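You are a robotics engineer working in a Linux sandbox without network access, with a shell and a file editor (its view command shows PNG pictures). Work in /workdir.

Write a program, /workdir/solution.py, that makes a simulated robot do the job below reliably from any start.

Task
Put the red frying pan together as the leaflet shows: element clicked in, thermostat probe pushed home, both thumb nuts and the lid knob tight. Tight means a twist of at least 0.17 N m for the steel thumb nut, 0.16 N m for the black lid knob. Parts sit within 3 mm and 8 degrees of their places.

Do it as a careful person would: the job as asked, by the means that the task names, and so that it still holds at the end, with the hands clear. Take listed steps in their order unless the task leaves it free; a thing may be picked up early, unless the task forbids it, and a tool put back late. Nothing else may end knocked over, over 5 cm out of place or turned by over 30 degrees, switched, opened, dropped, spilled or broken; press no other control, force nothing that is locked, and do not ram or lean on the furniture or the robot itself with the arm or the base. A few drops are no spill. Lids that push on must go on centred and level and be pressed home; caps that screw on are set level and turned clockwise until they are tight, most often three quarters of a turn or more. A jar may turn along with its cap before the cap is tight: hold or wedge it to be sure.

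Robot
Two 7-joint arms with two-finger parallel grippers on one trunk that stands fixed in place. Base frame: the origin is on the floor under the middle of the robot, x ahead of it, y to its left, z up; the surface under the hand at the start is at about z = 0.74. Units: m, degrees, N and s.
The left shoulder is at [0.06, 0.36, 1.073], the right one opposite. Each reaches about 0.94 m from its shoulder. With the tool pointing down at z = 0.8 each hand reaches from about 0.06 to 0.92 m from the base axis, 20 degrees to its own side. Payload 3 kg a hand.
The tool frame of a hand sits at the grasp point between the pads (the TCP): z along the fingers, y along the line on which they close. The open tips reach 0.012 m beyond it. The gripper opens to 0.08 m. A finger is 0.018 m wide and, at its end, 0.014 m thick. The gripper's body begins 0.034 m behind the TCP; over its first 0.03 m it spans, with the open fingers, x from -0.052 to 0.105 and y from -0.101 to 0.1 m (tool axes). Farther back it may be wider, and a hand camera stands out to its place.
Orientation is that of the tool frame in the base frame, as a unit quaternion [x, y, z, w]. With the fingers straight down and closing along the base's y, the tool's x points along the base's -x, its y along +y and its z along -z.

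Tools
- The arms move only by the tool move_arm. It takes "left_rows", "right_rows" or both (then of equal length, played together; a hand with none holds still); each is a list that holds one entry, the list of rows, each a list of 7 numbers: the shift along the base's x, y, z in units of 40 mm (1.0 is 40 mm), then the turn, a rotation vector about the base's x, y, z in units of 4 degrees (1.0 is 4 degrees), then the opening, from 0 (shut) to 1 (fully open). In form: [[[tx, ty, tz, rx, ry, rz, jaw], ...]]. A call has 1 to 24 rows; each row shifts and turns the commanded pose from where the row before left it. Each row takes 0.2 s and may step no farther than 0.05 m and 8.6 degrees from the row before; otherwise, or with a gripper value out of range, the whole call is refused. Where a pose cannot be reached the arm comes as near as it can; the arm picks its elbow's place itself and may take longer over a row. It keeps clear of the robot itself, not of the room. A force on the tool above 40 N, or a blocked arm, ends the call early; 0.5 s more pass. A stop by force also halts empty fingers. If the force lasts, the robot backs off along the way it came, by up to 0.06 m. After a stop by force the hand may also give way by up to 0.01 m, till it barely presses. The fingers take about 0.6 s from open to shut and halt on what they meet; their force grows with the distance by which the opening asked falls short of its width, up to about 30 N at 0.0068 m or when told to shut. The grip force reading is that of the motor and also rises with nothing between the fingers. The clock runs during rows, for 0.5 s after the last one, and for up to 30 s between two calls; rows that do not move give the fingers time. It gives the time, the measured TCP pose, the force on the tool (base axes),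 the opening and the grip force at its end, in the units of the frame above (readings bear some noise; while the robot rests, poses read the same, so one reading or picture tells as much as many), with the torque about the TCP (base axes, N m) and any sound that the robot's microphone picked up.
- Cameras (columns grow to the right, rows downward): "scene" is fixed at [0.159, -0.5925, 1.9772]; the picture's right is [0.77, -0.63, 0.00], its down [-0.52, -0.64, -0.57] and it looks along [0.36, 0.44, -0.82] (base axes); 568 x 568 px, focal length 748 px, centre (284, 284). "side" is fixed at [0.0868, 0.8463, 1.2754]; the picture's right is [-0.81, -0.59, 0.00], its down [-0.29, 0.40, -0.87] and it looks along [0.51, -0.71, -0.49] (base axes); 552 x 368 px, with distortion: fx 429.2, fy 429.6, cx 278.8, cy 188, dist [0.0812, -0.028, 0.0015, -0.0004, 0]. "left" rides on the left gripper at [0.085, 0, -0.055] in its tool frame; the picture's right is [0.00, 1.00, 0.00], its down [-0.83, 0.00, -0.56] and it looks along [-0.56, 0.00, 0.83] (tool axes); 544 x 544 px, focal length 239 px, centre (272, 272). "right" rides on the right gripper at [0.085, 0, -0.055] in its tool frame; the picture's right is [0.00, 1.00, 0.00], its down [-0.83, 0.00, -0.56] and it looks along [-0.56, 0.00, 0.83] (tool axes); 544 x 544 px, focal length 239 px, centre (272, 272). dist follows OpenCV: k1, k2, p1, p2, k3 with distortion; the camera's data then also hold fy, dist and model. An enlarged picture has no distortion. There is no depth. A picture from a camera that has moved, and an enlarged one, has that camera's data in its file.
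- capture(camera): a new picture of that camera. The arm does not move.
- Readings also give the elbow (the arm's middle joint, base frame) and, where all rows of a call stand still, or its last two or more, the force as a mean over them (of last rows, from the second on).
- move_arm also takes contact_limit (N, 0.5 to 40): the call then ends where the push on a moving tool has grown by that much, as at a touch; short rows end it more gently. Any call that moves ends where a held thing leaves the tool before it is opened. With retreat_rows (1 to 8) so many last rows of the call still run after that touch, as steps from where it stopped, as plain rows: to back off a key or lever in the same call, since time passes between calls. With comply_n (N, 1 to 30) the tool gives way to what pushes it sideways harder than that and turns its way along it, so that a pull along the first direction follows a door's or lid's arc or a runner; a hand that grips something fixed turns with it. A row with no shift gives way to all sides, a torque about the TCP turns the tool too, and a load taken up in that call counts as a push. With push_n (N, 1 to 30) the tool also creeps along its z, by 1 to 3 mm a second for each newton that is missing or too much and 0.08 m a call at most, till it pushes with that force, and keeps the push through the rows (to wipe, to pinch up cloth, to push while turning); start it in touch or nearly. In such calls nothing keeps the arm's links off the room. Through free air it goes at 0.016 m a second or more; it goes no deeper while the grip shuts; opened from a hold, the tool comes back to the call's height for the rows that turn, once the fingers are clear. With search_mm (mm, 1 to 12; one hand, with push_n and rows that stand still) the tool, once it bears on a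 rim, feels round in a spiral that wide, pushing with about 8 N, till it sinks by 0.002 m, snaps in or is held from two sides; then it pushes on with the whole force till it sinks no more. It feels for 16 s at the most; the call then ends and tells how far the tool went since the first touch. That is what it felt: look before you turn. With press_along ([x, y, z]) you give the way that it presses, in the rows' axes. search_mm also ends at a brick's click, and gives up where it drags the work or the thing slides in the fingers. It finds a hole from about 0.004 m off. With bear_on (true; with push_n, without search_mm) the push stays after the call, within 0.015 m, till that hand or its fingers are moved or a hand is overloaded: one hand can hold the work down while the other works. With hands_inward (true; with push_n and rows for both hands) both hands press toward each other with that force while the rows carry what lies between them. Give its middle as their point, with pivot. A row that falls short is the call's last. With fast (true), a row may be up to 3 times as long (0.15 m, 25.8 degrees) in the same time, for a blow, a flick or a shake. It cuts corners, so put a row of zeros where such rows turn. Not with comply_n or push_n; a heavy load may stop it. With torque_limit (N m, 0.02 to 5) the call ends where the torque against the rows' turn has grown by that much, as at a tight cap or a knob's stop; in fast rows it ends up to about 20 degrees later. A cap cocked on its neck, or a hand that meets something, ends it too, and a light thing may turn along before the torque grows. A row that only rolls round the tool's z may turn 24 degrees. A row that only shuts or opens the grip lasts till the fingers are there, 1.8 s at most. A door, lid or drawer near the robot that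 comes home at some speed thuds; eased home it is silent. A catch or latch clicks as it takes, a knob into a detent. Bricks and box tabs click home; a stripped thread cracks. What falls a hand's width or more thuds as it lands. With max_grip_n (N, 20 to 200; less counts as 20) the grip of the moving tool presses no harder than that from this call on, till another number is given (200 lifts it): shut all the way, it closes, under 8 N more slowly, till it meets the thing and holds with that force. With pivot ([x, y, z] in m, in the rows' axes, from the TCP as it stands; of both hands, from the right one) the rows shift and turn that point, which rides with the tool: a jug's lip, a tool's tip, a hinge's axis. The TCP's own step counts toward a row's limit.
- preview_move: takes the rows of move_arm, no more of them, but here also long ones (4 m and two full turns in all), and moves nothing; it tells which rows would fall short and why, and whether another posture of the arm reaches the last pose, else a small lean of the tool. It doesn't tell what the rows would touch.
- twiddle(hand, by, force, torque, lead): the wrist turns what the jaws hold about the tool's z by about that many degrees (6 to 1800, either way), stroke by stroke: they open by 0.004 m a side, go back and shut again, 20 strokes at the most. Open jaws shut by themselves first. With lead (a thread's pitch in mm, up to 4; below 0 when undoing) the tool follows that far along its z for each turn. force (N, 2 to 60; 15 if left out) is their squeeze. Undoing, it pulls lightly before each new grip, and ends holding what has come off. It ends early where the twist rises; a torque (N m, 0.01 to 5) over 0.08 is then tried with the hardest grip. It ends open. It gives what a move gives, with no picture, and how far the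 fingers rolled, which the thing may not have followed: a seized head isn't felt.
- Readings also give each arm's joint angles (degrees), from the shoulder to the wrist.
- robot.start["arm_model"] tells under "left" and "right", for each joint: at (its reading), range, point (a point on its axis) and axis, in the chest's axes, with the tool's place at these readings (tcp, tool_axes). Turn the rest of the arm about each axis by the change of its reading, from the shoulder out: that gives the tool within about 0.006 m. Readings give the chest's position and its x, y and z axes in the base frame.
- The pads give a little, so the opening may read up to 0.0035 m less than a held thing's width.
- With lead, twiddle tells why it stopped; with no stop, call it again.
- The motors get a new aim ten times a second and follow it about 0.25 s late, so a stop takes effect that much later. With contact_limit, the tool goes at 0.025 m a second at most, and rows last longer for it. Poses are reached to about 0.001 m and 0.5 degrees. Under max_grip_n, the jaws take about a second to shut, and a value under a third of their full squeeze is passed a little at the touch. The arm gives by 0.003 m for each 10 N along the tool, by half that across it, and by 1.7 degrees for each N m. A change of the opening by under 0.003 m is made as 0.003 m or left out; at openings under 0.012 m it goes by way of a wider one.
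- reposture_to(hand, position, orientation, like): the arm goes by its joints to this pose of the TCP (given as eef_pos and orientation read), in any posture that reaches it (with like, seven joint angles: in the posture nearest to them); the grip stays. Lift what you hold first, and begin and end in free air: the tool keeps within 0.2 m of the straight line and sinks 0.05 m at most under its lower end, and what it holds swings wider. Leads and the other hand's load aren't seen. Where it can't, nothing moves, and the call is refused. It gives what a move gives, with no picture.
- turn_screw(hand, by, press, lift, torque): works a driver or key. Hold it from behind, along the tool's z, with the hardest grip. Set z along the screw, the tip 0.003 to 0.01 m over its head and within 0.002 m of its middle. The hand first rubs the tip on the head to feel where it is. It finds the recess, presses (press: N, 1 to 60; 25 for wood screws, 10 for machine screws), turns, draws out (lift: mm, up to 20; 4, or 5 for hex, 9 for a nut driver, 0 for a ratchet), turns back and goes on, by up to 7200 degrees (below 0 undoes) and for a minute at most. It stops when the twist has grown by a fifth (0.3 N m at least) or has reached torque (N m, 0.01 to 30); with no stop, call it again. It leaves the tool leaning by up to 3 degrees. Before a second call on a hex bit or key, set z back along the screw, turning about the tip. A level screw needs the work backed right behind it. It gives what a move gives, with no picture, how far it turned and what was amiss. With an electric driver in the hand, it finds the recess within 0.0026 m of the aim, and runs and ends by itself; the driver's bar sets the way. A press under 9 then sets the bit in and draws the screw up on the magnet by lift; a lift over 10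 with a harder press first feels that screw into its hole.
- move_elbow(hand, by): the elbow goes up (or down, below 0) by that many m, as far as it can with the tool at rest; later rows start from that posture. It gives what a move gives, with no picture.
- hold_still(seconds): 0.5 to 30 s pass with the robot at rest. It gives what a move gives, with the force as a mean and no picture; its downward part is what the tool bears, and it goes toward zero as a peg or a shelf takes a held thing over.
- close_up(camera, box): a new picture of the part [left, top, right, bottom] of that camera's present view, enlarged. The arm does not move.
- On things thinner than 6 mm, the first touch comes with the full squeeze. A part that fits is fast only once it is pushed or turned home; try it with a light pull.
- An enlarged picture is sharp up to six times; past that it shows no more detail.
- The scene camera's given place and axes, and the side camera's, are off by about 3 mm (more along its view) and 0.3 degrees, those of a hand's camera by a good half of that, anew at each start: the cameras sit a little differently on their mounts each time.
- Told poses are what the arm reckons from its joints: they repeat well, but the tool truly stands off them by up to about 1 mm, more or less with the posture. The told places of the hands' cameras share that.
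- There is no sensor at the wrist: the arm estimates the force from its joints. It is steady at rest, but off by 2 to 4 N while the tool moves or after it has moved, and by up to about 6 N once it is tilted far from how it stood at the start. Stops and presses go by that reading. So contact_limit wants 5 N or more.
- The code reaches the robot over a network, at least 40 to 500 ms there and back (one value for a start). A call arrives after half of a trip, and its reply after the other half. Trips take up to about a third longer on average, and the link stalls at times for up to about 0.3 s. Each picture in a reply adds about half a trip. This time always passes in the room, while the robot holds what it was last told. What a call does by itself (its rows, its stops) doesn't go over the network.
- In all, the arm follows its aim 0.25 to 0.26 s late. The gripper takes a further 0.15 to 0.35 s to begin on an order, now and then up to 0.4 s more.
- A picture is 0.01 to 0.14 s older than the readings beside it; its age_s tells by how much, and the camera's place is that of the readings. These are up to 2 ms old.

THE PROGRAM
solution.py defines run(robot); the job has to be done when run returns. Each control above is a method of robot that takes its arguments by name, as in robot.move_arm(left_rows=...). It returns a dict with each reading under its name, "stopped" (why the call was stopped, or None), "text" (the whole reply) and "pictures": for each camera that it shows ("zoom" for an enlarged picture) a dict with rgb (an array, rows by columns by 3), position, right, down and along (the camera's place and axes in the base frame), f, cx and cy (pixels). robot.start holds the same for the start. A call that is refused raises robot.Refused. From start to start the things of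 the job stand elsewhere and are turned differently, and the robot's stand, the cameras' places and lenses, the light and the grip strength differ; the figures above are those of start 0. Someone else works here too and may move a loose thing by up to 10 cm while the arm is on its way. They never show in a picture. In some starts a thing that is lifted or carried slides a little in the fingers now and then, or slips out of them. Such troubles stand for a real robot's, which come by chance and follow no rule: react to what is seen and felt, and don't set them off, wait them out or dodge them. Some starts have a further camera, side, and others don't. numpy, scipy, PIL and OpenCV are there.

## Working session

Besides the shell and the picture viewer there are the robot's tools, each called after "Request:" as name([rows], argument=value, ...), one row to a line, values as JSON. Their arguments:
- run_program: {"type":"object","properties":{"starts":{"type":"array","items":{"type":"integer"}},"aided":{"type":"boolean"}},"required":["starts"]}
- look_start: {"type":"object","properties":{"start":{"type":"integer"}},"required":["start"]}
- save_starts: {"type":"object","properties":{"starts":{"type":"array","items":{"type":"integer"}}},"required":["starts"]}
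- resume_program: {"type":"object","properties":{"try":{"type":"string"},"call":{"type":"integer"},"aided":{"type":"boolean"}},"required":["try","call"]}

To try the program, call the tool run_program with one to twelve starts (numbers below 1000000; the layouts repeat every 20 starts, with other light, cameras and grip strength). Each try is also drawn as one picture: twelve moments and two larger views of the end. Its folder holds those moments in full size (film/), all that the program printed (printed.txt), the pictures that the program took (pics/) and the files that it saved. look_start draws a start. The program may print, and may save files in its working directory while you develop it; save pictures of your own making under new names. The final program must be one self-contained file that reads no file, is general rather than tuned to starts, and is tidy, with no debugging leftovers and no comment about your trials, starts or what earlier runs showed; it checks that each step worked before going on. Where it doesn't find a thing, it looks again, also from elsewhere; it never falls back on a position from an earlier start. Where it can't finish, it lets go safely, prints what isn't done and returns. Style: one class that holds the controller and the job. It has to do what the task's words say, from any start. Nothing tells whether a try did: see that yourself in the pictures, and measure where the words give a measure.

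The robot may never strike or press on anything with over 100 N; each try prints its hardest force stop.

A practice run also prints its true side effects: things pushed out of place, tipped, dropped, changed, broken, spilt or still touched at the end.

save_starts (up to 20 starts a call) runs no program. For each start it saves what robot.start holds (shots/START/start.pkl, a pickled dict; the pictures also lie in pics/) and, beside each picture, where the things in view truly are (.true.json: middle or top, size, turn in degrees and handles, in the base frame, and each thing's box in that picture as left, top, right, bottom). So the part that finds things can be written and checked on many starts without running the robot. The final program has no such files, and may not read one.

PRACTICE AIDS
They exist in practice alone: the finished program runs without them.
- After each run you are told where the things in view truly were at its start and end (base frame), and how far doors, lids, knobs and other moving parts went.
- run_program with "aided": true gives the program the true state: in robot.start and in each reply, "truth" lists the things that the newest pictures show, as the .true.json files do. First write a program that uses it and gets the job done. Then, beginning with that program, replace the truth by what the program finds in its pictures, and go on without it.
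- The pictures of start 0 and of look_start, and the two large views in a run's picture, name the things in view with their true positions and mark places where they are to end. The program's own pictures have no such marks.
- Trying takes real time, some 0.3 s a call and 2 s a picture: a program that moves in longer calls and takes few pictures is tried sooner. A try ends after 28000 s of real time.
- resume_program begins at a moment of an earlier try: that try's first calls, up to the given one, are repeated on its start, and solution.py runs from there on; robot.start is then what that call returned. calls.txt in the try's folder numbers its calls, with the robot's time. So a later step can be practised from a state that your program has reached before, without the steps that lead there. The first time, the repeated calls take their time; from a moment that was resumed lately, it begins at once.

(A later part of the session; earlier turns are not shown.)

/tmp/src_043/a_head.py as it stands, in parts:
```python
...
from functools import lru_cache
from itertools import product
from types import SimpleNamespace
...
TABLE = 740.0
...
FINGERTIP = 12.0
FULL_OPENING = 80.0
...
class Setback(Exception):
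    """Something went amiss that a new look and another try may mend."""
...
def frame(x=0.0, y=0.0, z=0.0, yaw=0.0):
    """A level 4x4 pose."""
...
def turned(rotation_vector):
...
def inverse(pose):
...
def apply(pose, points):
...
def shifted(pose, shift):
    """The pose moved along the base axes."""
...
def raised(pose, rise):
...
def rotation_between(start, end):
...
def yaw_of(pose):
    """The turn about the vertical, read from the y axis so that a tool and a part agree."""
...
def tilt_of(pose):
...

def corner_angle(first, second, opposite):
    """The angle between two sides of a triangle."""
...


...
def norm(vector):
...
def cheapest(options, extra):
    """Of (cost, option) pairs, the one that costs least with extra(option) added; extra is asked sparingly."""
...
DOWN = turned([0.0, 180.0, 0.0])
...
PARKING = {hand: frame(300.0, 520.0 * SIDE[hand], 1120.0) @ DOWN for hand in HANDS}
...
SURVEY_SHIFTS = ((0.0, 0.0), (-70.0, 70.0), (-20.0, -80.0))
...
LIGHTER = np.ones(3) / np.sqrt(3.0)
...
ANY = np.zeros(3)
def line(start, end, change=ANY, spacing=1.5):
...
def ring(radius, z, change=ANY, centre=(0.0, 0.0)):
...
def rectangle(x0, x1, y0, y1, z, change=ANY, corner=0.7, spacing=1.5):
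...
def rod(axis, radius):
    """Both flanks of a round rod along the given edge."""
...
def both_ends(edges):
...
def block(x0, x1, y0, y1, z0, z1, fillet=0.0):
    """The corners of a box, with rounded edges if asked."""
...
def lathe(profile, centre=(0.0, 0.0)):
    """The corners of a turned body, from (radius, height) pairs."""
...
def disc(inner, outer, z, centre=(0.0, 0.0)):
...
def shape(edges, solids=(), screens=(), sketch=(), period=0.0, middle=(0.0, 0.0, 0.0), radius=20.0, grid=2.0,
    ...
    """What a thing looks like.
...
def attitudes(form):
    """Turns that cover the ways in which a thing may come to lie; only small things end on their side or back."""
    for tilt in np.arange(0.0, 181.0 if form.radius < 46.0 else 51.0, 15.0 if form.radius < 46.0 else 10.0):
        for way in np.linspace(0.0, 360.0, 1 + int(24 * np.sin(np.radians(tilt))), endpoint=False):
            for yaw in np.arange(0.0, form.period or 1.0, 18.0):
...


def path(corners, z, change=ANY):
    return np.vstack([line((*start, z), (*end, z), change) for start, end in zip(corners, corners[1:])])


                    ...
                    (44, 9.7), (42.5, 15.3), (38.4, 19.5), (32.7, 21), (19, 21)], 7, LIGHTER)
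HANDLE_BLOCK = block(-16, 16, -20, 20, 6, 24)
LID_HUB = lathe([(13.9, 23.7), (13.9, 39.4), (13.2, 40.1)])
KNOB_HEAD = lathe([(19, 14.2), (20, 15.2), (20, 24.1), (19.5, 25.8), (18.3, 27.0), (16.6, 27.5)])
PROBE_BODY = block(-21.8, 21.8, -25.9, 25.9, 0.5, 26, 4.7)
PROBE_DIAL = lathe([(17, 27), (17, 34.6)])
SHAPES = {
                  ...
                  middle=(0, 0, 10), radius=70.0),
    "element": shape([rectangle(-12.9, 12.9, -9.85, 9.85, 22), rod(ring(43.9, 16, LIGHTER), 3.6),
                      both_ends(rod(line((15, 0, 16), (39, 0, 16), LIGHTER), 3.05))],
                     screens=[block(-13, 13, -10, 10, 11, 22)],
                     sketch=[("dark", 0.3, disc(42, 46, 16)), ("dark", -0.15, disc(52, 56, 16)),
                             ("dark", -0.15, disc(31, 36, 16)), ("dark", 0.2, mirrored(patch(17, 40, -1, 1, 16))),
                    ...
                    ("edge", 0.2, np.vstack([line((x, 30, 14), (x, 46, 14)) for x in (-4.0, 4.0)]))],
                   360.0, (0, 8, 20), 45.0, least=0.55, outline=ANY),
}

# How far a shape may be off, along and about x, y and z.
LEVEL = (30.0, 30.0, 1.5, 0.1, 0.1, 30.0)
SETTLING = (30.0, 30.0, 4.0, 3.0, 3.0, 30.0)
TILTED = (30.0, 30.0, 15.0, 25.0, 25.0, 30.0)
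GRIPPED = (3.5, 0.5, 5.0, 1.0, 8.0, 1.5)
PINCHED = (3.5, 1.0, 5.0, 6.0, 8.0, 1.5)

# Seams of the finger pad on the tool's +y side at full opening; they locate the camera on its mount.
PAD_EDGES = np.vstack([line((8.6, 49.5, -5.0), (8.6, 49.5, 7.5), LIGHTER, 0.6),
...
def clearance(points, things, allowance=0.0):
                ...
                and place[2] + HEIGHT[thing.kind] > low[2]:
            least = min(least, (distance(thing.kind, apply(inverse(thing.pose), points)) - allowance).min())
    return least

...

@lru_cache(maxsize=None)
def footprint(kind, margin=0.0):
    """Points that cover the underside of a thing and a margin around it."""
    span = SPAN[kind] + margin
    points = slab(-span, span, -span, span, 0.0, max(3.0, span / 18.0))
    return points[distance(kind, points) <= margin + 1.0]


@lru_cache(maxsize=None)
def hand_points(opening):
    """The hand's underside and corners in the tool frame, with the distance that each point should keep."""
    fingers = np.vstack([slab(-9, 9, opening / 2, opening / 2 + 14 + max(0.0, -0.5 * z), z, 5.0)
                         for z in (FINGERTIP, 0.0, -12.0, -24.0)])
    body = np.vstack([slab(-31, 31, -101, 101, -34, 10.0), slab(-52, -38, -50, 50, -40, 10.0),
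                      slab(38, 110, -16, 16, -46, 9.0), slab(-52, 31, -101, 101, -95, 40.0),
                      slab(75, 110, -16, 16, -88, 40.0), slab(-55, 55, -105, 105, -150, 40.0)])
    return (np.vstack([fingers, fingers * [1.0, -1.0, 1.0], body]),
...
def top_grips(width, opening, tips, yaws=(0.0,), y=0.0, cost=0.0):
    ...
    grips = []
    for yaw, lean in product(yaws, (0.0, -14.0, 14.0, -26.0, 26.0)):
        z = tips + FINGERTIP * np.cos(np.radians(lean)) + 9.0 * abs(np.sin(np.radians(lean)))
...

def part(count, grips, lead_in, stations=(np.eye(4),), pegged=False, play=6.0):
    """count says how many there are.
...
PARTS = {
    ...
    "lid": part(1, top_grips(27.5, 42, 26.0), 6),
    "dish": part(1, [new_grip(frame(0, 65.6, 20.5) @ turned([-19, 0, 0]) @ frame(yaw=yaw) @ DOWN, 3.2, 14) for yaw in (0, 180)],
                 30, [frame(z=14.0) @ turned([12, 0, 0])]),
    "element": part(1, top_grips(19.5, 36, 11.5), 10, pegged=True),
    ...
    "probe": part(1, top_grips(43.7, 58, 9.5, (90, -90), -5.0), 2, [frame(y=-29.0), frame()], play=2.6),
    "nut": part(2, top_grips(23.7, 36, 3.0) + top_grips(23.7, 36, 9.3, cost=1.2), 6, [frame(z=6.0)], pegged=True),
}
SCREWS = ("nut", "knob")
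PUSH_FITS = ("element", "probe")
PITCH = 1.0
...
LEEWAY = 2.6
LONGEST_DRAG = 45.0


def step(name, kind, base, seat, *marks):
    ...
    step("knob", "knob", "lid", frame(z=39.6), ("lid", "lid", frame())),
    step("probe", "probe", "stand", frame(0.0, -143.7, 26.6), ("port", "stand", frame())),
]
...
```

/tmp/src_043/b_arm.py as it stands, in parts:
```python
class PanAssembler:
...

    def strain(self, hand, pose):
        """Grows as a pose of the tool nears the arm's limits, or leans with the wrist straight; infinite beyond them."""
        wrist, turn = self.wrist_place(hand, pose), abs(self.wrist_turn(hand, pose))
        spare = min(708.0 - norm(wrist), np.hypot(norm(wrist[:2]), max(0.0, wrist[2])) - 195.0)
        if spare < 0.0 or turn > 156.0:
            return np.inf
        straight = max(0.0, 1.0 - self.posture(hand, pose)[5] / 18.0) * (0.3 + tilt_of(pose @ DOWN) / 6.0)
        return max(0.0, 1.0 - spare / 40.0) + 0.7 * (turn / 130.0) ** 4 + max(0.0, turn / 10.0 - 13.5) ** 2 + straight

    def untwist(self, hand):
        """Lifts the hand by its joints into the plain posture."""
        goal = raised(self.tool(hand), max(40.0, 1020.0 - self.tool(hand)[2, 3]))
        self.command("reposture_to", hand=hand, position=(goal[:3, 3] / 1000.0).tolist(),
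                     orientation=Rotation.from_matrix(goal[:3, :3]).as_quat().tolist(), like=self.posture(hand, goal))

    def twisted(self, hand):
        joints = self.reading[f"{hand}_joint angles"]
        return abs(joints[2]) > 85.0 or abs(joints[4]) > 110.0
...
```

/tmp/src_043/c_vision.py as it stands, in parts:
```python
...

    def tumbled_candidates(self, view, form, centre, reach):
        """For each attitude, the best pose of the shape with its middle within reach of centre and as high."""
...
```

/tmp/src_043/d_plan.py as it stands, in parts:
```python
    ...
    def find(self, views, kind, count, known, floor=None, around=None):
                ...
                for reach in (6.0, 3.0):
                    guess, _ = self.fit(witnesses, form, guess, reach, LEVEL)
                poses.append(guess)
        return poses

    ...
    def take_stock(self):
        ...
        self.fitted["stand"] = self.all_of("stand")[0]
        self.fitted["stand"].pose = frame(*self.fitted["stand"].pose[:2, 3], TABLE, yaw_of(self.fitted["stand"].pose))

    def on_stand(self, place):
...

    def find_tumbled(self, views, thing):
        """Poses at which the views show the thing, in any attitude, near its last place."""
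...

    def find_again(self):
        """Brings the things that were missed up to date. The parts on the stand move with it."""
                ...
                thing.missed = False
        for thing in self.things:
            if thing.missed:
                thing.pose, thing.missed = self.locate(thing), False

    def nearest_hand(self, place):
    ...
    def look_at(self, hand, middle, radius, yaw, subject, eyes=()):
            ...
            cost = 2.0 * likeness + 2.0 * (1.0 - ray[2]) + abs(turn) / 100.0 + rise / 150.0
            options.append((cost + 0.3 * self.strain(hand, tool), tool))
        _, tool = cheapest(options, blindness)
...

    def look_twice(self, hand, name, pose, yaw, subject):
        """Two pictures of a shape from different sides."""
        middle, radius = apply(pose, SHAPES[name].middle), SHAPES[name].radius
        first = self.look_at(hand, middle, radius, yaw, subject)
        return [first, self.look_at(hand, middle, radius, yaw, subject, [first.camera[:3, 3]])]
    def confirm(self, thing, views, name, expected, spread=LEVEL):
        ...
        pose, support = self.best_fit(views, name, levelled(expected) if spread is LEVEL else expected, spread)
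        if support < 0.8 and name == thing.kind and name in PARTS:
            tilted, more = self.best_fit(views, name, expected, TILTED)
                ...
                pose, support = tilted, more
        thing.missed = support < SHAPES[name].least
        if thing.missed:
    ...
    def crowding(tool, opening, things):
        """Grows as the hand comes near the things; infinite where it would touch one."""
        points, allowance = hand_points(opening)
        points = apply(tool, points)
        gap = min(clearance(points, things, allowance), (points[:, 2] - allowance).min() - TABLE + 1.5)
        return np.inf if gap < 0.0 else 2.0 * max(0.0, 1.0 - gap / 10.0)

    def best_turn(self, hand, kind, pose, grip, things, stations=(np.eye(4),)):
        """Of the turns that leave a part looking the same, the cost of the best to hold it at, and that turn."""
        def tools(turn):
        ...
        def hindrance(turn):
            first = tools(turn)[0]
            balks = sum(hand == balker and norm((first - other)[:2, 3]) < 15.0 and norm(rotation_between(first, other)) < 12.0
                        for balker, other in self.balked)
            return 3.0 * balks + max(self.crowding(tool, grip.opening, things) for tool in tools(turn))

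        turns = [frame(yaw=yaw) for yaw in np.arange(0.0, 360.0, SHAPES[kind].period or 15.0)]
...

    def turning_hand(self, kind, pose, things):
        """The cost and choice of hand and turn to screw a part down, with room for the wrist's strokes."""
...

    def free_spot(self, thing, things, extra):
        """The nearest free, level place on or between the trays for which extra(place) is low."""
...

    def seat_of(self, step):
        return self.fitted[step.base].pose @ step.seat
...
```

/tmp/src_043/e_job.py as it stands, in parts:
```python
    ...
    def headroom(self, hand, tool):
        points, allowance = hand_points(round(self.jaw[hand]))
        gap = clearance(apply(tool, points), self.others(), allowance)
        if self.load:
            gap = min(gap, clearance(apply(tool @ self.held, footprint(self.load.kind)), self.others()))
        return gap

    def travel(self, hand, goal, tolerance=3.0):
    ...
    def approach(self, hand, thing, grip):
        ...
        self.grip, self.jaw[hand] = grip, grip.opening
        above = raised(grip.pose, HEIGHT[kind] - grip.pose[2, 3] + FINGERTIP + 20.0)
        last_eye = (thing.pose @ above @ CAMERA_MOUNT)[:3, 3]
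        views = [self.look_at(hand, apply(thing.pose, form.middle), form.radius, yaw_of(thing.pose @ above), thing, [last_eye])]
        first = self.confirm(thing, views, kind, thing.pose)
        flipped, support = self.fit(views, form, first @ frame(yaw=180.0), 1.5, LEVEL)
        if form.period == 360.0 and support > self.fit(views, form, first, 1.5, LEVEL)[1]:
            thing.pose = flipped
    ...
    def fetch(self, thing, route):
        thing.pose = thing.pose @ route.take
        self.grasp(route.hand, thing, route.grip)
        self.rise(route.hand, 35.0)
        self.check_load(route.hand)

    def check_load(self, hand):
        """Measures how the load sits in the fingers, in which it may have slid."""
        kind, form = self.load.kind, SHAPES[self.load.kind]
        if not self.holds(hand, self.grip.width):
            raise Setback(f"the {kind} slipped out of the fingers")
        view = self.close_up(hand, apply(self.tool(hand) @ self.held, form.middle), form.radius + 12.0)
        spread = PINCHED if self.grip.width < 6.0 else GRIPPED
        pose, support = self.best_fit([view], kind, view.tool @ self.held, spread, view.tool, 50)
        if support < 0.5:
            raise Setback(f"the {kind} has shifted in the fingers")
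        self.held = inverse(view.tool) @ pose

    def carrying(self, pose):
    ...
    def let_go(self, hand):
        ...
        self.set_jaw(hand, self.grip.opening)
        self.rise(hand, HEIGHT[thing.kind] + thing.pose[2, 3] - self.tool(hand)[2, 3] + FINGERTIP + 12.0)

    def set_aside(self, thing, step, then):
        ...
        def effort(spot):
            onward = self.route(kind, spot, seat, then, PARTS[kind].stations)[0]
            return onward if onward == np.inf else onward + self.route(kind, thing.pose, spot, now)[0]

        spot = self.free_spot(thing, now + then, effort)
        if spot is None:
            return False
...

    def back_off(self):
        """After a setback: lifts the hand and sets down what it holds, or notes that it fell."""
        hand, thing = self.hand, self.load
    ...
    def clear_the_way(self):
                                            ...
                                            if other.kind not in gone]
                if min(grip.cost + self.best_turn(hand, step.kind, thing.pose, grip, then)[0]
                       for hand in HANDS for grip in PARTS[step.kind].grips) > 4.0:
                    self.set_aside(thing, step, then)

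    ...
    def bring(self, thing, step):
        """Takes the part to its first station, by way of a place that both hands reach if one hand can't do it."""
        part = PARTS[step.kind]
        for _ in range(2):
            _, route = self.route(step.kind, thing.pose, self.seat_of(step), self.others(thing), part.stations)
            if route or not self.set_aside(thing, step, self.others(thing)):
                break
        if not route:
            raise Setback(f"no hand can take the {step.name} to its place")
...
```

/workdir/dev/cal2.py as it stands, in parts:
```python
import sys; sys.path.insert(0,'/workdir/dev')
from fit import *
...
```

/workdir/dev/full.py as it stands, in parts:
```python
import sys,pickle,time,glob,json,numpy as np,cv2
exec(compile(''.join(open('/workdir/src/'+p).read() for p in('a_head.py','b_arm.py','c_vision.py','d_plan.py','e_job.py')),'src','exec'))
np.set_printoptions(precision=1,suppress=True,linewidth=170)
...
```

View /workdir/pics/t.png

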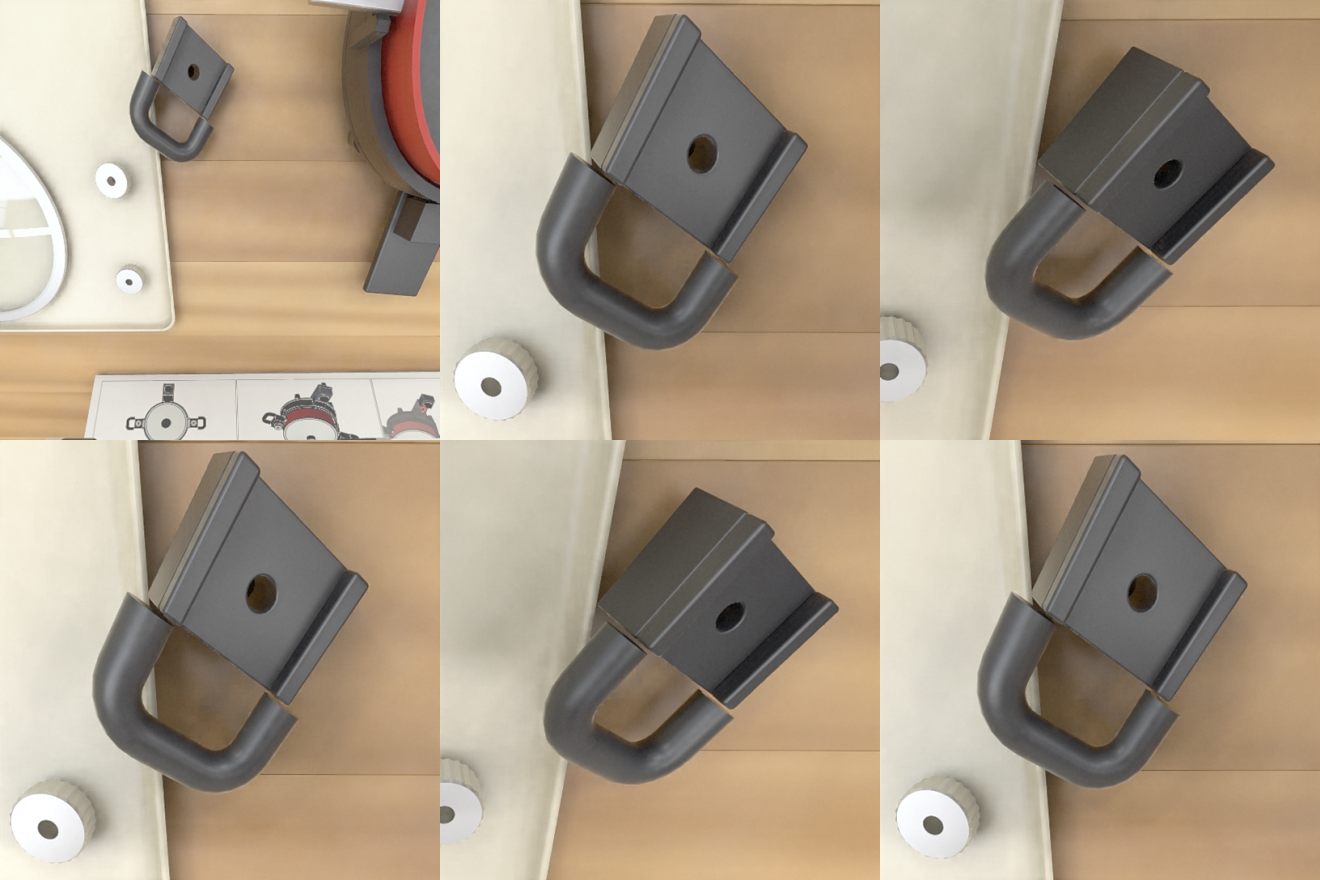

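View /workdir/runs/043_start54/film.png

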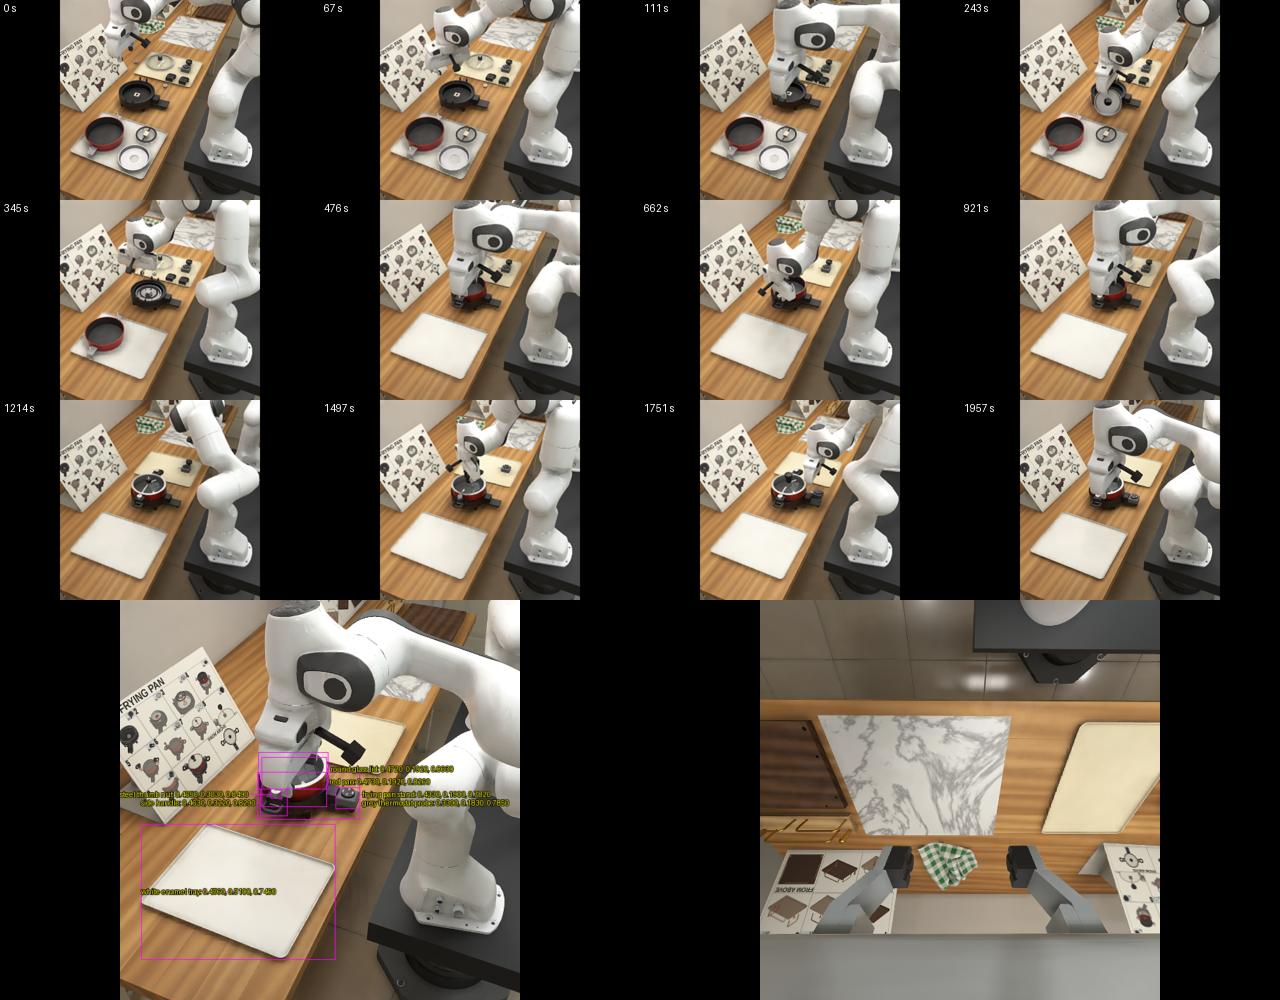

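```bash
cd /workdir/src; python3 - <<'E'
def edit(path, *pairs):
    s=open(path).read()
    for a,b in pairs:
        assert s.count(a)==1,(path,a[:60],s.count(a))
        s=s.replace(a,b)
    open(path,'w').write(s)
open('/workdir/dev/ed.py','w').write('''def edit(path, *pairs):
    path='/workdir/src/'+path if '/' not in path else path
    s=open(path).read()
    for a,b in pairs:
        assert s.count(a)==1,(path,a[:70],s.count(a))
        s=s.replace(a,b)
    open(path,'w').write(s)
def between(path,a,b,new):
    path='/workdir/src/'+path if '/' not in path else path
    s=open(path).read(); assert s.count(a)==1,(a,s.count(a)); i=s.index(a); j=s.index(b,i+1)
    open(path,'w').write(s[:i]+new+s[j:])
''')
import sys; sys.path.insert(0,'/workdir/dev')
from ed import *
edit('a_head.py',
('''def path(corners, z, change=ANY):''','''def resting(form, attitude):
    """The pose in which a thing in this attitude touches the plane z = 0, with its middle over the origin."""
    points = np.vstack([form.edges[:, [0, 1, 2, 9]], *(np.c_[body, np.zeros(len(body))] for body in form.solids)])
    upright, lowest = ((points[:, :3] @ up - points[:, 3]).min() for up in ((0.0, 0.0, 1.0), attitude[2, :3]))
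    return frame(*-apply(attitude, form.middle)[:2], upright - lowest) @ attitude


def path(corners, z, change=ANY):'''),
('''HANDLE_BLOCK = block(-16, 16, -20, 20, 6, 24)
''','''HANDLE_BLOCK = block(-16, 16, -20, 20, 6, 24)
ELEMENT_BLOCK = block(-13, 13, -10, 10, 11, 22)
ELEMENT_RODS = [rod(ring(43.9, 16, LIGHTER), 3.6), both_ends(rod(line((15, 0, 16), (39, 0, 16), LIGHTER), 3.05))]
'''),
('''    "element": shape([rectangle(-12.9, 12.9, -9.85, 9.85, 22), rod(ring(43.9, 16, LIGHTER), 3.6),
                      both_ends(rod(line((15, 0, 16), (39, 0, 16), LIGHTER), 3.05))],
                     screens=[block(-13, 13, -10, 10, 11, 22)],
''','''    "element": shape([rectangle(-12.9, 12.9, -9.85, 9.85, 22), *ELEMENT_RODS], screens=[ELEMENT_BLOCK],
'''),
('''                   360.0, (0, 8, 20), 45.0, least=0.55, outline=ANY),
}
''','''                   360.0, (0, 8, 20), 45.0, least=0.55, outline=ANY),
    "tumbled element": shape(ELEMENT_RODS, [ELEMENT_BLOCK, block(-8, 8, -5, 5, 0, 11)], period=180.0, middle=(0, 0, 16),
                             radius=50.0, outline=ANY),
    "tumbled handle": shape([ring(3.8, 24), ring(3.8, 6), rod(HANDLE_LOOP, 5.95)],
                            [HANDLE_BLOCK, block(-16, 16, 14.5, 20, 0, 6), block(-16, 16, -20, -14.5, 0, 6)],
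                            period=360.0, middle=(17, 0, 15), radius=42.0),
    "tumbled nut": shape([ring(3.3, 14), ring(3.3, 0)], [lathe([(12, 0), (12, 14)])], middle=(0, 0, 7), radius=16.0,
                         grid=1.0, outline=ANY),
}
ALL_ROUND = {name: f"tumbled {name}" if f"tumbled {name}" in SHAPES else name for name in SHAPES}
'''),
('''    for tilt in np.arange(0.0, 181.0 if form.radius < 46.0 else 51.0, 15.0 if form.radius < 46.0 else 10.0):
''','''    for tilt in np.arange(0.0, 181.0, 15.0) if form.radius < 60.0 else np.arange(0.0, 51.0, 7.0):
'''),
('''            least = min(least, (distance(thing.kind, apply(inverse(thing.pose), points)) - allowance).min())
''','''            local = apply(inverse(thing.pose), points)
            gaps = distance(thing.kind, local)
            least = min(least, ((np.maximum(gaps, -local[:, 2]) if tumbled(thing.pose) else gaps) - allowance).min())
'''),
('''def corner_angle(first''','''def tumbled(pose):
    return pose[2, 2] < 0.95


def corner_angle(first'''),
('''@lru_cache(maxsize=None)
def hand_points(opening):''','''@lru_cache(maxsize=None)
def envelope(kind):
    """Points below and above a thing that enclose it."""
    return np.vstack([footprint(kind), footprint(kind) + (0.0, 0.0, HEIGHT[kind])])


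@lru_cache(maxsize=None)
def hand_points(opening):'''),
('''slab(75, 110, -16, 16, -88, 40.0), slab(-55, 55, -105, 105, -150, 40.0)])''',
 '''slab(75, 110, -16, 16, -88, 40.0), slab(-55, 55, -105, 105, -150, 40.0),
                      slab(-60, 60, -60, 60, -210, 40.0), slab(-60, 60, -60, 60, -290, 40.0)])'''),
('''(0.0, -14.0, 14.0, -26.0, 26.0)):''','''(0.0, -14.0, 14.0, -26.0, 26.0, -38.0, 38.0)):'''),
('''def part(count, grips, lead_in''','''@lru_cache(maxsize=None)
def side_grips(kind):
    """Grips from all around each line on which the jaws can close on a tumbled part."""
    grips = []
    for (width, axis), angle, back, yaw in product(CLOSING_LINES.get(kind, ()), range(0, 360, 10), (0, 6, 17), (0, 180)):
        pose = axis @ turned([0.0, angle, 0.0]) @ frame(z=back, yaw=yaw) @ DOWN
        points = apply(pose, hand_points(width + 3.0)[0])
        pinched = distance(kind, apply(pose, [0.0, 0.0, 4.0])) < 0.0 < apply(pose, [0.0, 0.0, 4.0])[2]
        if pinched and np.maximum(distance(kind, points), -points[:, 2]).min() > 0.0:
            grips.append(new_grip(pose, width, width + 15.0, back / 12.0))
    return grips


def part(count, grips, lead_in'''),
('''    "dish": part(1, [new_grip(frame(0, 65.6, 20.5) @ turned([-19, 0, 0]) @ frame(yaw=yaw) @ DOWN, 3.2, 14) for yaw in (0, 180)],
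                 30, [frame(z=14.0) @ turned([12, 0, 0])]),''',
'''    "dish": part(1, [new_grip(frame(0, 65.6, 20.5) @ turned([-19, 0, 0]) @ frame(z=back, yaw=yaw) @ DOWN, 3.2, 14, back)
                     for yaw in (0, 180) for back in (0, 3)], 30, [frame(z=14.0) @ turned([12, 0, 0])]),'''),
('''top_grips(23.7, 36, 3.0) + top_grips(23.7, 36, 9.3, cost=1.2)''','''top_grips(23.7, 32, 3.0) + top_grips(23.7, 32, 9.3, cost=1.2)'''),
('''SCREWS = ("nut", "knob")
''','''# The width between the jaws and a frame whose y axis is the line.
CLOSING_LINES = {
    "element": [(19.5, frame(z=16.0))],
    "handle": [(39.7, frame(z=14.0)), (23.7, frame(z=12.0) @ turned([90, 0, 0]))],
    "knob": [(39.5, frame(z=20.0))],
    "probe": [(43.7, frame(0.0, -5.0, 14.0, 90.0)), (51.7, frame(z=14.0))],
    "nut": [(23.7, frame(z=7.0))],
}
SCREWS = ("nut", "knob")
'''),
('''LONGEST_DRAG = 45.0
''','''LONGEST_DRAG = 45.0
AWKWARD = 10.0
'''),
('frame(0.0, -143.7, 26.6)','frame(0.0, -143.7, 27.8)'),
)
between('b_arm.py','    def strain(self, hand, pose):','    def untwist','''    def strain(self, hand, pose):
        """Grows as a pose of the tool leans or nears the arm's limits or the parked hand; infinite beyond them."""
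        wrist, turn, lean = self.wrist_place(hand, pose), abs(self.wrist_turn(hand, pose)), tilt_of(pose @ DOWN)
        from_parked = norm(apply(pose, (0.0, 0.0, -150.0))[:2] - PARKING[hand][:2, 3] * (1.0, -1.0))
        spare = min(708.0 - norm(wrist), np.hypot(norm(wrist[:2]), max(0.0, wrist[2])) - 195.0, 0.4 * from_parked - 85.0)
        if spare < 0.0 or turn > 166.0 or lean > 92.0:
            return np.inf
        straight = max(0.0, 1.0 - self.posture(hand, pose)[5] / 18.0) * (0.3 + lean / 6.0)
        return (max(0.0, 1.0 - spare / 40.0) + 0.7 * (turn / 130.0) ** 4 + max(0.0, turn / 10.0 - 13.5) ** 2
                + straight + (lean / 60.0) ** 2)

    def balks(self, hand, tool):
        """Grows with the times that the hand has failed to reach this pose of the tool, or one near it."""
        return sum(1.0 + 3.0 * (norm((tool - pose)[:2, 3]) < 15.0 and norm(rotation_between(tool, pose)) < 12.0)
                   for other, pose in self.balked if other == hand and norm((tool - pose)[:2, 3]) < 90.0)

''')
between('c_vision.py','    def tumbled_candidates','\0','') if False else None
s=open('c_vision.py').read(); i=s.index('    def tumbled_candidates')
s=s[:i]+'''    def strays(self, view, radius, floor, around, known):
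        """Places near around at which edges of all directions meet that none of the known things accounts for."""
        xs, ys = (middle + np.arange(-170.0, 171.0, 2.0) for middle in around[:2])
        points = np.stack([*np.meshgrid(xs, ys), np.full((len(ys), len(xs)), floor + 8.0)], axis=-1)
        taken = np.zeros(points.shape[:2], np.uint8)
        for thing in known:
            taken |= hides(thing, view.camera[:3, 3], points) | (distance(thing.kind, apply(inverse(thing.pose), points)) < 0)
        free = 1 - cv2.dilate(taken, np.ones((5, 5), np.uint8))
        cosine, sine = (part * free for part in self.plan_view(view, view.tone, "edge", xs, ys, floor + 8.0))
        cosine, sine, amount = (cv2.GaussianBlur(part, (0, 0), 0.3 * radius)
                                for part in (cosine, sine, np.hypot(cosine, sine)))
        score = amount - np.hypot(cosine, sine)
        while score.max() > 0.02:
            row, column = np.unravel_index(score.argmax(), score.shape)
            yield points[row, column]
            cv2.circle(score, (int(column), int(row)), int(0.6 * radius + 4.0), 0.0, -1)

    def tumbled_candidates(self, view, form, place, floor):
        """For each attitude, the best pose of the shape on that floor with its middle near the place."""
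        grid, eye, centre = form.grid, view.camera[:3, 3], np.r_[place[:2], floor + 12.0]
        half, reach = int((1.2 * form.radius + 10.0) / grid), int((0.5 * form.radius + 10.0) / grid)
        offsets = grid * np.arange(-half - reach, half + reach + 1)
        maps = self.plan_view(view, view.tone, "edge", centre[0] + offsets, centre[1] + offsets, centre[2])
        for attitude in attitudes(form):
            pose = frame(*place[:2], floor) @ resting(form, attitude)
            edges, total = self.edges_in_view(view, form, pose)
            if len(edges) > 0.4 * total:
                tails, heads = (eye + (points - eye) * (centre[2] - eye[2]) / (points[:, 2:] - eye[2])
                                for points in (edges[:, :3], edges[:, :3] + edges[:, 3:6]))
                score = self.correlate(maps, np.c_[tails - centre, heads - tails], grid, half)
                row, column = np.unravel_index(score.argmax(), score.shape)
                yield float(score[row, column]), shifted(pose, (offsets[column + half], offsets[row + half], 0.0))

'''
open('c_vision.py','w').write(s)
edit('d_plan.py',
('''                    guess, _ = self.fit(witnesses, form, guess, reach, LEVEL)
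                poses.append(guess)
''','''                    guess, _ = self.fit(witnesses, form, guess, reach, LEVEL)
                poses.append(frame(*guess[:2, 3], floor or self.floor_at(apply(guess, form.middle)), yaw_of(guess)))
'''),
('''        self.fitted["stand"].pose = frame(*self.fitted["stand"].pose[:2, 3], TABLE, yaw_of(self.fitted["stand"].pose))
''','''        for thing in self.things:
            if thing.kind not in PARTS:
                thing.pose[2, 3] = TABLE
'''),
('''            options.append((cost + 0.3 * self.strain(hand, tool), tool))''','''            options.append((cost + 0.3 * (self.strain(hand, tool) + self.balks(hand, tool)), tool))'''),
('''    def look_twice(self, hand, name, pose, yaw, subject):
        """Two pictures of a shape from different sides."""
        middle, radius = apply(pose, SHAPES[name].middle), SHAPES[name].radius
''','''    def look_twice(self, hand, name, pose, yaw, subject, margin=0.0):
        """Two pictures of a shape from different sides."""
        middle, radius = apply(pose, SHAPES[name].middle), SHAPES[name].radius + margin
'''),
('''        return np.inf if gap < 0.0 else 2.0 * max(0.0, 1.0 - gap / 10.0)''','''        return np.inf if gap < -3.0 else 2.0 * max(0.0, 1.0 - gap / 10.0) + 3.0 * max(0.0, -gap)'''),
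('''infinite where it would touch one."""''','''infinite where it would surely run into one."""'''),
('''            first = tools(turn)[0]
            balks = sum(hand == balker and norm((first - other)[:2, 3]) < 15.0 and norm(rotation_between(first, other)) < 12.0
                        for balker, other in self.balked)
            return 3.0 * balks + max(self.crowding(tool, grip.opening, things) for tool in tools(turn))
''','''            return self.balks(hand, tools(turn)[0]) + max(self.crowding(tool, grip.opening, things) for tool in tools(turn))
'''),
)
between('d_plan.py','    def find_tumbled(self, views, thing):','    def find_again','''    def floors_at(self, place):
        """The heights on which a part that fell at this place may lie."""
        if norm((place - self.fitted["stand"].pose[:3, 3])[:2]) > 85.0:
            return [self.floor_at(place)]
        if "lid" in self.fitted or "pan" in self.fitted:
            return [self.fitted["lid"].pose[2, 3] + 18.0 if "lid" in self.fitted else self.fitted["pan"].pose[2, 3] + 4.0]
        return [TABLE + 32.0, TABLE + 50.0]

    def find_attitude(self, views, kind, place):
        """The pose, in any attitude, at which the views best show a part near the place, and its support."""
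        name = ALL_ROUND[kind]
        found = [entry for floor in self.floors_at(place)
                 for entry in self.tumbled_candidates(views[0], SHAPES[name], place, floor)]
        fits = [self.fit(views, SHAPES[name], pose, 6.0, TILTED)
                for _, pose in sorted(found, key=lambda entry: -entry[0])[:80]]
        fits = [self.best_fit(views, name, pose, TILTED, trials=4)
                for pose, _ in sorted(fits, key=lambda entry: -entry[1])[:10]]
        return max(fits, key=lambda entry: entry[1], default=(None, 0.0))

    def sightings(self, thing):
        """Poses at which a thing that isn't where it was may be, from a look close by and then everywhere."""
        kind, form = thing.kind, SHAPES[thing.kind]
        place, known = apply(thing.pose, form.middle), self.others(thing)
        is_fitted = any(thing is other for other in self.fitted.values())
        apart = self.others(thing, *(other for other in self.fitted.values() if other.kind != kind))
        searches = [(thing.pose[2, 3], apart)] if is_fitted else [(None, known)]
        if not is_fitted and self.on_stand(place):
            floors = {*self.floors_at(self.fitted["stand"].pose[:3, 3]), thing.pose[2, 3]}
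            searches += [(floor, apart) for floor in sorted(floors) if floor > TABLE + 10.0]
        hand = self.nearest_hand(place)
        self.jaw[hand] = FULL_OPENING
        first = self.look_at(hand, place, 150.0, 0.0, thing)
        for shift in (None, *SURVEY_SHIFTS[:2]):
            views = self.survey(shift) if shift else [first]
            first.screens = []
            for floor, others in searches:
                yield from self.find(views, kind, 1, others, floor, None if shift else place)
            if not is_fitted:
                view = min(views, key=lambda view: norm((view.camera[:3, 3] - place)[:2]))
                for floor, others in searches[:2]:
                    for spot in islice(self.strays(view, form.radius, floor or TABLE, place, others), 2):
                        yield frame(*spot[:2], self.floors_at(spot)[0]) @ frame(*-form.middle[:2])

    def locate(self, thing):
        """The pose of a thing that isn't where it was; that of a loose part is borne out by a close look."""
        kind, form = thing.kind, SHAPES[thing.kind]
        twins = [apply(other.pose, form.middle) for other in self.others(thing) if other.kind == kind]
        for guess in self.sightings(thing):
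            if any(thing is other for other in self.fitted.values()):
                return guess
            with suppress(Setback):
                place = apply(guess, form.middle)
                views = self.look_twice(self.nearest_hand(place), kind, guess, 0.0, thing, 15.0)
                pose, support = self.best_fit(views, kind, guess, SETTLING)
                if support < 0.8:
                    other, more = self.find_attitude(views, kind, place)
                    if more > support + 0.05:
                        pose, support = other, more
                if support > form.least and all(norm(apply(pose, form.middle) - twin) > 12.0 for twin in twins):
                    return pose
        raise Setback(f"the {kind} is nowhere to be seen")

''')
between('d_plan.py','        if support < 0.8 and name == thing.kind','        thing.missed = support','''        if name == thing.kind and name in PARTS and (support < 0.8 or tumbled(expected)):
            tilted, more = self.best_fit(views, ALL_ROUND[name] if tumbled(expected) else name, expected, TILTED)
            if more > support + 0.1 * (not tumbled(expected)):
                pose, support = tilted, more
''')
between('d_plan.py','    def free_spot(self','    def seat_of','''    def open_places(self):
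        """Places on and between the trays, and the sides of that area."""
        corners = [apply(other.pose, footprint(other.kind))[:, :2] for other in self.things if other.kind != "leaflet"]
        hull = ConvexHull(np.vstack(corners))
        places = product(*(np.arange(low, high, 22.0) for low, high in zip(hull.min_bound, hull.max_bound)))
        return [(x, y, self.floor_at((x, y, 0.0))) for x, y in places if (hull.equations @ (x, y, 1.0)).max() < 0.0], hull

    def free_spot(self, thing, things, extra):
        """A free, level place near the thing for which extra(place) is low."""
        places, hull = self.open_places()

        def cost(spot):
            points = apply(spot, footprint(thing.kind, 12.0))
            outside = (points[:, :2] @ hull.equations[:, :2].T + hull.equations[:, 2]).max()
            return np.inf if outside > 0.0 or clearance(points, things) < 0.0 else max(0.0, extra(spot) - 3.5)

        yaws = yaw_of(thing.pose) + np.arange(0.0, SHAPES[thing.kind].period or 1.0, 45.0)
        return cheapest([(0.008 * norm(place - thing.pose[:3, 3]), frame(*place, yaw))
                         for place in places for yaw in yaws], cost)[1]

    @staticmethod
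    def restings(kind, grip):
        """The poses of the tool, with their costs, in which a part so held is set on z = 0 as upright as can be."""
        points, allowance = hand_points(grip.opening)
        found = []
        for lean, roll in product(range(-90, 40, 10), (0, -14, 14, -27, 27)):
            attitude = turned([roll, 0.0, 0.0]) @ turned([0.0, -lean, 0.0]) @ DOWN @ inverse(grip.pose)
            tool = resting(SHAPES[ALL_ROUND[kind]], attitude) @ grip.pose
            if (apply(tool, points)[:, 2] - allowance).min() > 0.5:
                found.append((max(tilt_of(attitude), 8.0) / 6.0 + (abs(lean) + abs(roll)) / 40.0, tool))
        return sorted(found, key=lambda entry: entry[0])[:4]

    def righting(self, thing):
        """The hand and grip to take a tumbled part, and the pose of the tool in which it is let go again."""
        kind, things = thing.kind, self.others(thing)

        def complete(route):
            taking, route.take = self.best_turn(route.hand, kind, thing.pose, route.grip, things)
            route.restings = [] if route.take is None else self.restings(kind, route.grip)
            return taking + route.restings[0][0] if route.restings else np.inf

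        _, route = cheapest([(grip.cost, SimpleNamespace(hand=hand, grip=grip))
                             for hand in HANDS for grip in side_grips(kind)], complete)
        if route is None:
            return None, None
        room = disc(0.0, SHAPES[kind].radius + 12.0, 0.0)[::7]
        places = [place for place in self.open_places()[0][::2] if clearance(room + place, things) > 0.0]
        tools = [(cost + 0.004 * norm(place - thing.pose[:3, 3]), frame(*place, yaw) @ tool)
                 for cost, tool in route.restings for place in places for yaw in range(0, 360, 30)]
        return route, cheapest(tools, lambda tool: self.strain(route.hand, tool) + self.balks(route.hand, tool)
                               + self.crowding(tool, route.grip.opening, things))[1]

''')
edit('a_head.py',('from itertools import product','from itertools import islice, product'))
edit('e_job.py',
('''        gap = clearance(apply(tool, points), self.others(), allowance)
        if self.load:
            gap = min(gap, clearance(apply(tool @ self.held, footprint(self.load.kind)), self.others()))
        return gap
''','''        points = apply(tool, points)
        if self.load:
            points = np.vstack([points, apply(tool @ self.held, envelope(self.load.kind))])
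            allowance = np.pad(allowance, (0, len(points) - len(allowance)))
        return min(clearance(points, self.others(), allowance), points[:, 2].min() - TABLE)
'''),
('''        above = raised(grip.pose, HEIGHT[kind] - grip.pose[2, 3] + FINGERTIP + 20.0)
''','''        above = raised(grip.pose, HEIGHT[kind] - grip.pose[2, 3] + FINGERTIP + 20.0)
        if tilt_of(grip.pose @ DOWN) > 45.0:
            above = grip.pose @ frame(z=-55.0)
'''),
('''        if form.period == 360.0 and support >''','''        if kind == "probe" and not tumbled(first) and support >'''),
('''        self.grasp(route.hand, thing, route.grip)
        self.rise(route.hand, 35.0)
        self.check_load(route.hand)
''','''        self.grasp(route.hand, thing, route.grip)
        if thing.kind == "probe":
            self.draw_out(route.hand)
        self.rise(route.hand, 35.0)
        self.check_load(route.hand)

    def draw_out(self, hand):
        """Draws the held probe back if its pin is in the port."""
        seat = self.seat_of(STEPS[-1])
        x, y, z = apply(inverse(seat), self.load.pose[:3, 3])
        if max(abs(x), abs(z)) < 8.0 and -27.0 < y < 5.0:
            self.move(hand, shifted(self.tool(hand), (-29.0 - y) * seat[:3, 1]), stride=3.0)
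'''),
('''        if support < 0.5:
            raise Setback(f"the {kind} has shifted in the fingers")
        self.held = inverse(view.tool) @ pose
''','''        if support > 0.5:
            self.held = inverse(view.tool) @ pose
        if support <= 0.5 or tilt_of(self.grip.pose @ self.held) > 20.0:
            raise Setback(f"the {kind} has shifted in the fingers")
'''),
('''        self.rise(hand, HEIGHT[thing.kind] + thing.pose[2, 3] - self.tool(hand)[2, 3] + FINGERTIP + 12.0)
''','''        top = apply(thing.pose, envelope(thing.kind))[:, 2].max()
        self.rise(hand, top - self.tool(hand)[2, 3] + FINGERTIP + 12.0)
'''),
('''            return onward if onward == np.inf else onward + self.route(kind, thing.pose, spot, now)[0]

        spot = self.free_spot(thing, now + then, effort)
''','''            return np.inf if onward > AWKWARD - 2.0 else onward + self.route(kind, thing.pose, spot, now)[0] - taking

        taking = self.cost_of_taking(thing, now)
        spot = None if taking == np.inf else self.free_spot(thing, now + then, effort)
'''),
('''    def back_off(self):
''','''    def turn_up(self, thing):
        """Sets a tumbled part down again as near to upright as the hand can, and looks how it lies then."""
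        route, tool = self.righting(thing)
        if tool is None:
            return False
        thing.pose = thing.pose @ route.take
        self.grasp(route.hand, thing, route.grip)
        self.rise(route.hand, 45.0)
        self.travel(route.hand, raised(tool, 25.0))
        self.set_down(route.hand)
        self.find_again()
        return True

    def back_off(self):
'''),
('''                if min(grip.cost + self.best_turn(hand, step.kind, thing.pose, grip, then)[0]
                       for hand in HANDS for grip in PARTS[step.kind].grips) > 4.0:
''','''                if self.cost_of_taking(thing, then) > 4.0:
'''),
('''        for _ in range(2):
            _, route = self.route(step.kind, thing.pose, self.seat_of(step), self.others(thing), part.stations)
            if route or not self.set_aside(thing, step, self.others(thing)):
                break
''','''        for remaining in reversed(range(5)):
            cost, route = self.route(step.kind, thing.pose, self.seat_of(step), self.others(thing), part.stations)
            if cost < AWKWARD or not remaining:
                break
            if not (tumbled(thing.pose) and self.turn_up(thing) or self.set_aside(thing, step, self.others(thing))):
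                break
'''),
('''by way of a place that both hands reach if one hand can't do it."""''','''by way of a handier place or attitude if need be."""'''),
)
edit('d_plan.py',('''    def turning_hand(self''','''    def cost_of_taking(self, thing, things):
        return cheapest([(grip.cost, (hand, grip)) for hand in HANDS for grip in PARTS[thing.kind].grips],
                        lambda way: self.best_turn(way[0], thing.kind, thing.pose, way[1], things)[0])[0]

    def turning_hand(self'''))
E
cd ../dev; cat > t_x.py <<'E'
from full import *
for k in CLOSING_LINES: print(k,len(side_grips(k)))
for r,i in (('043_start62',6),('043_start65',6),('043_start71',3),('043_start73',0),('043_start52',8),('043_start75',9)):
    s=state(r); s.balked=[]; st=STEPS[i]; t0=time.time()
    for t in s.loose(st.kind):
        c,ro=s.route(st.kind,t.pose,s.seat_of(st),s.others(t),PARTS[st.kind].stations)
        print(r,st.name,round(c,1),ro and (ro.hand,show(ro.grip.pose)),round(time.time()-t0,1))
r=[r for r in records('043_start66') if r['n']==145 and r['what']=='measure'][0]
s=state('043_start66'); views=[revive('043_start66',m) for m in r['views']]
t0=time.time(); p,sup=s.find_attitude(views,'handle',apply(r['pose'],SHAPES['handle'].middle)); print(show(p),sup,time.time()-t0)
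grid([draw(s,v,SHAPES['tumbled handle'],p) for v in views],2,'/workdir/pics/t.png')
t=[t for t in s.things if t.missed][0]; t.pose=p; t0=time.time()
ro,tool=s.righting(t); print(ro.hand,ro.grip.width,'pick',show(p@ro.take@ro.grip.pose),'put',show(tool),'part',show(tool@inverse(ro.grip.pose)),s.posture(ro.hand,tool),time.time()-t0)
E
python3 t_x.py
```

```text
element 86
handle 260
knob 194
probe 258
nut 160
043_start62 second nut 4.0 ('right', '[ 0.   0.  21.3] yaw -0.0 tilt 180.0') 0.4
043_start65 second nut 9.4 ('right', '[ 0.  0. 24.] yaw -0.0 tilt 154.0') 1.0
043_start71 first handle 7.5 ('left', '[ 0.   0.  26.5] yaw -90.0 tilt 180.0') 0.1
043_start71 first handle 8.4 ('left', '[ 0.   0.  26.5] yaw -90.0 tilt 180.0') 0.3
043_start73 dish 5.6 ('left', '[ 0.  66.6 23.3] yaw -0.0 tilt 161.0') 0.3
043_start52 knob 3.9 ('right', '[ 0.   0.  26.8] yaw -0.0 tilt 166.0') 0.1
043_start75 probe 8.0 ('left', '[ 0.  -5.  23.3] yaw 90.0 tilt 166.0') 0.1
[492.6  52.  768.4] yaw 146.5 tilt 162.6 0.8305084745762712 59.90262532234192Traceback (most recent call last):
  File "/workdir/dev/t_x.py", line 12, in <module>
    t=[t for t in s.things if t.missed][0]; t.pose=p; t0=time.time()
      ~~~~~~~~~~~~~~~~~~~~~~~~~~~~~~~~~^^^
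IndexError: list index out of range
```

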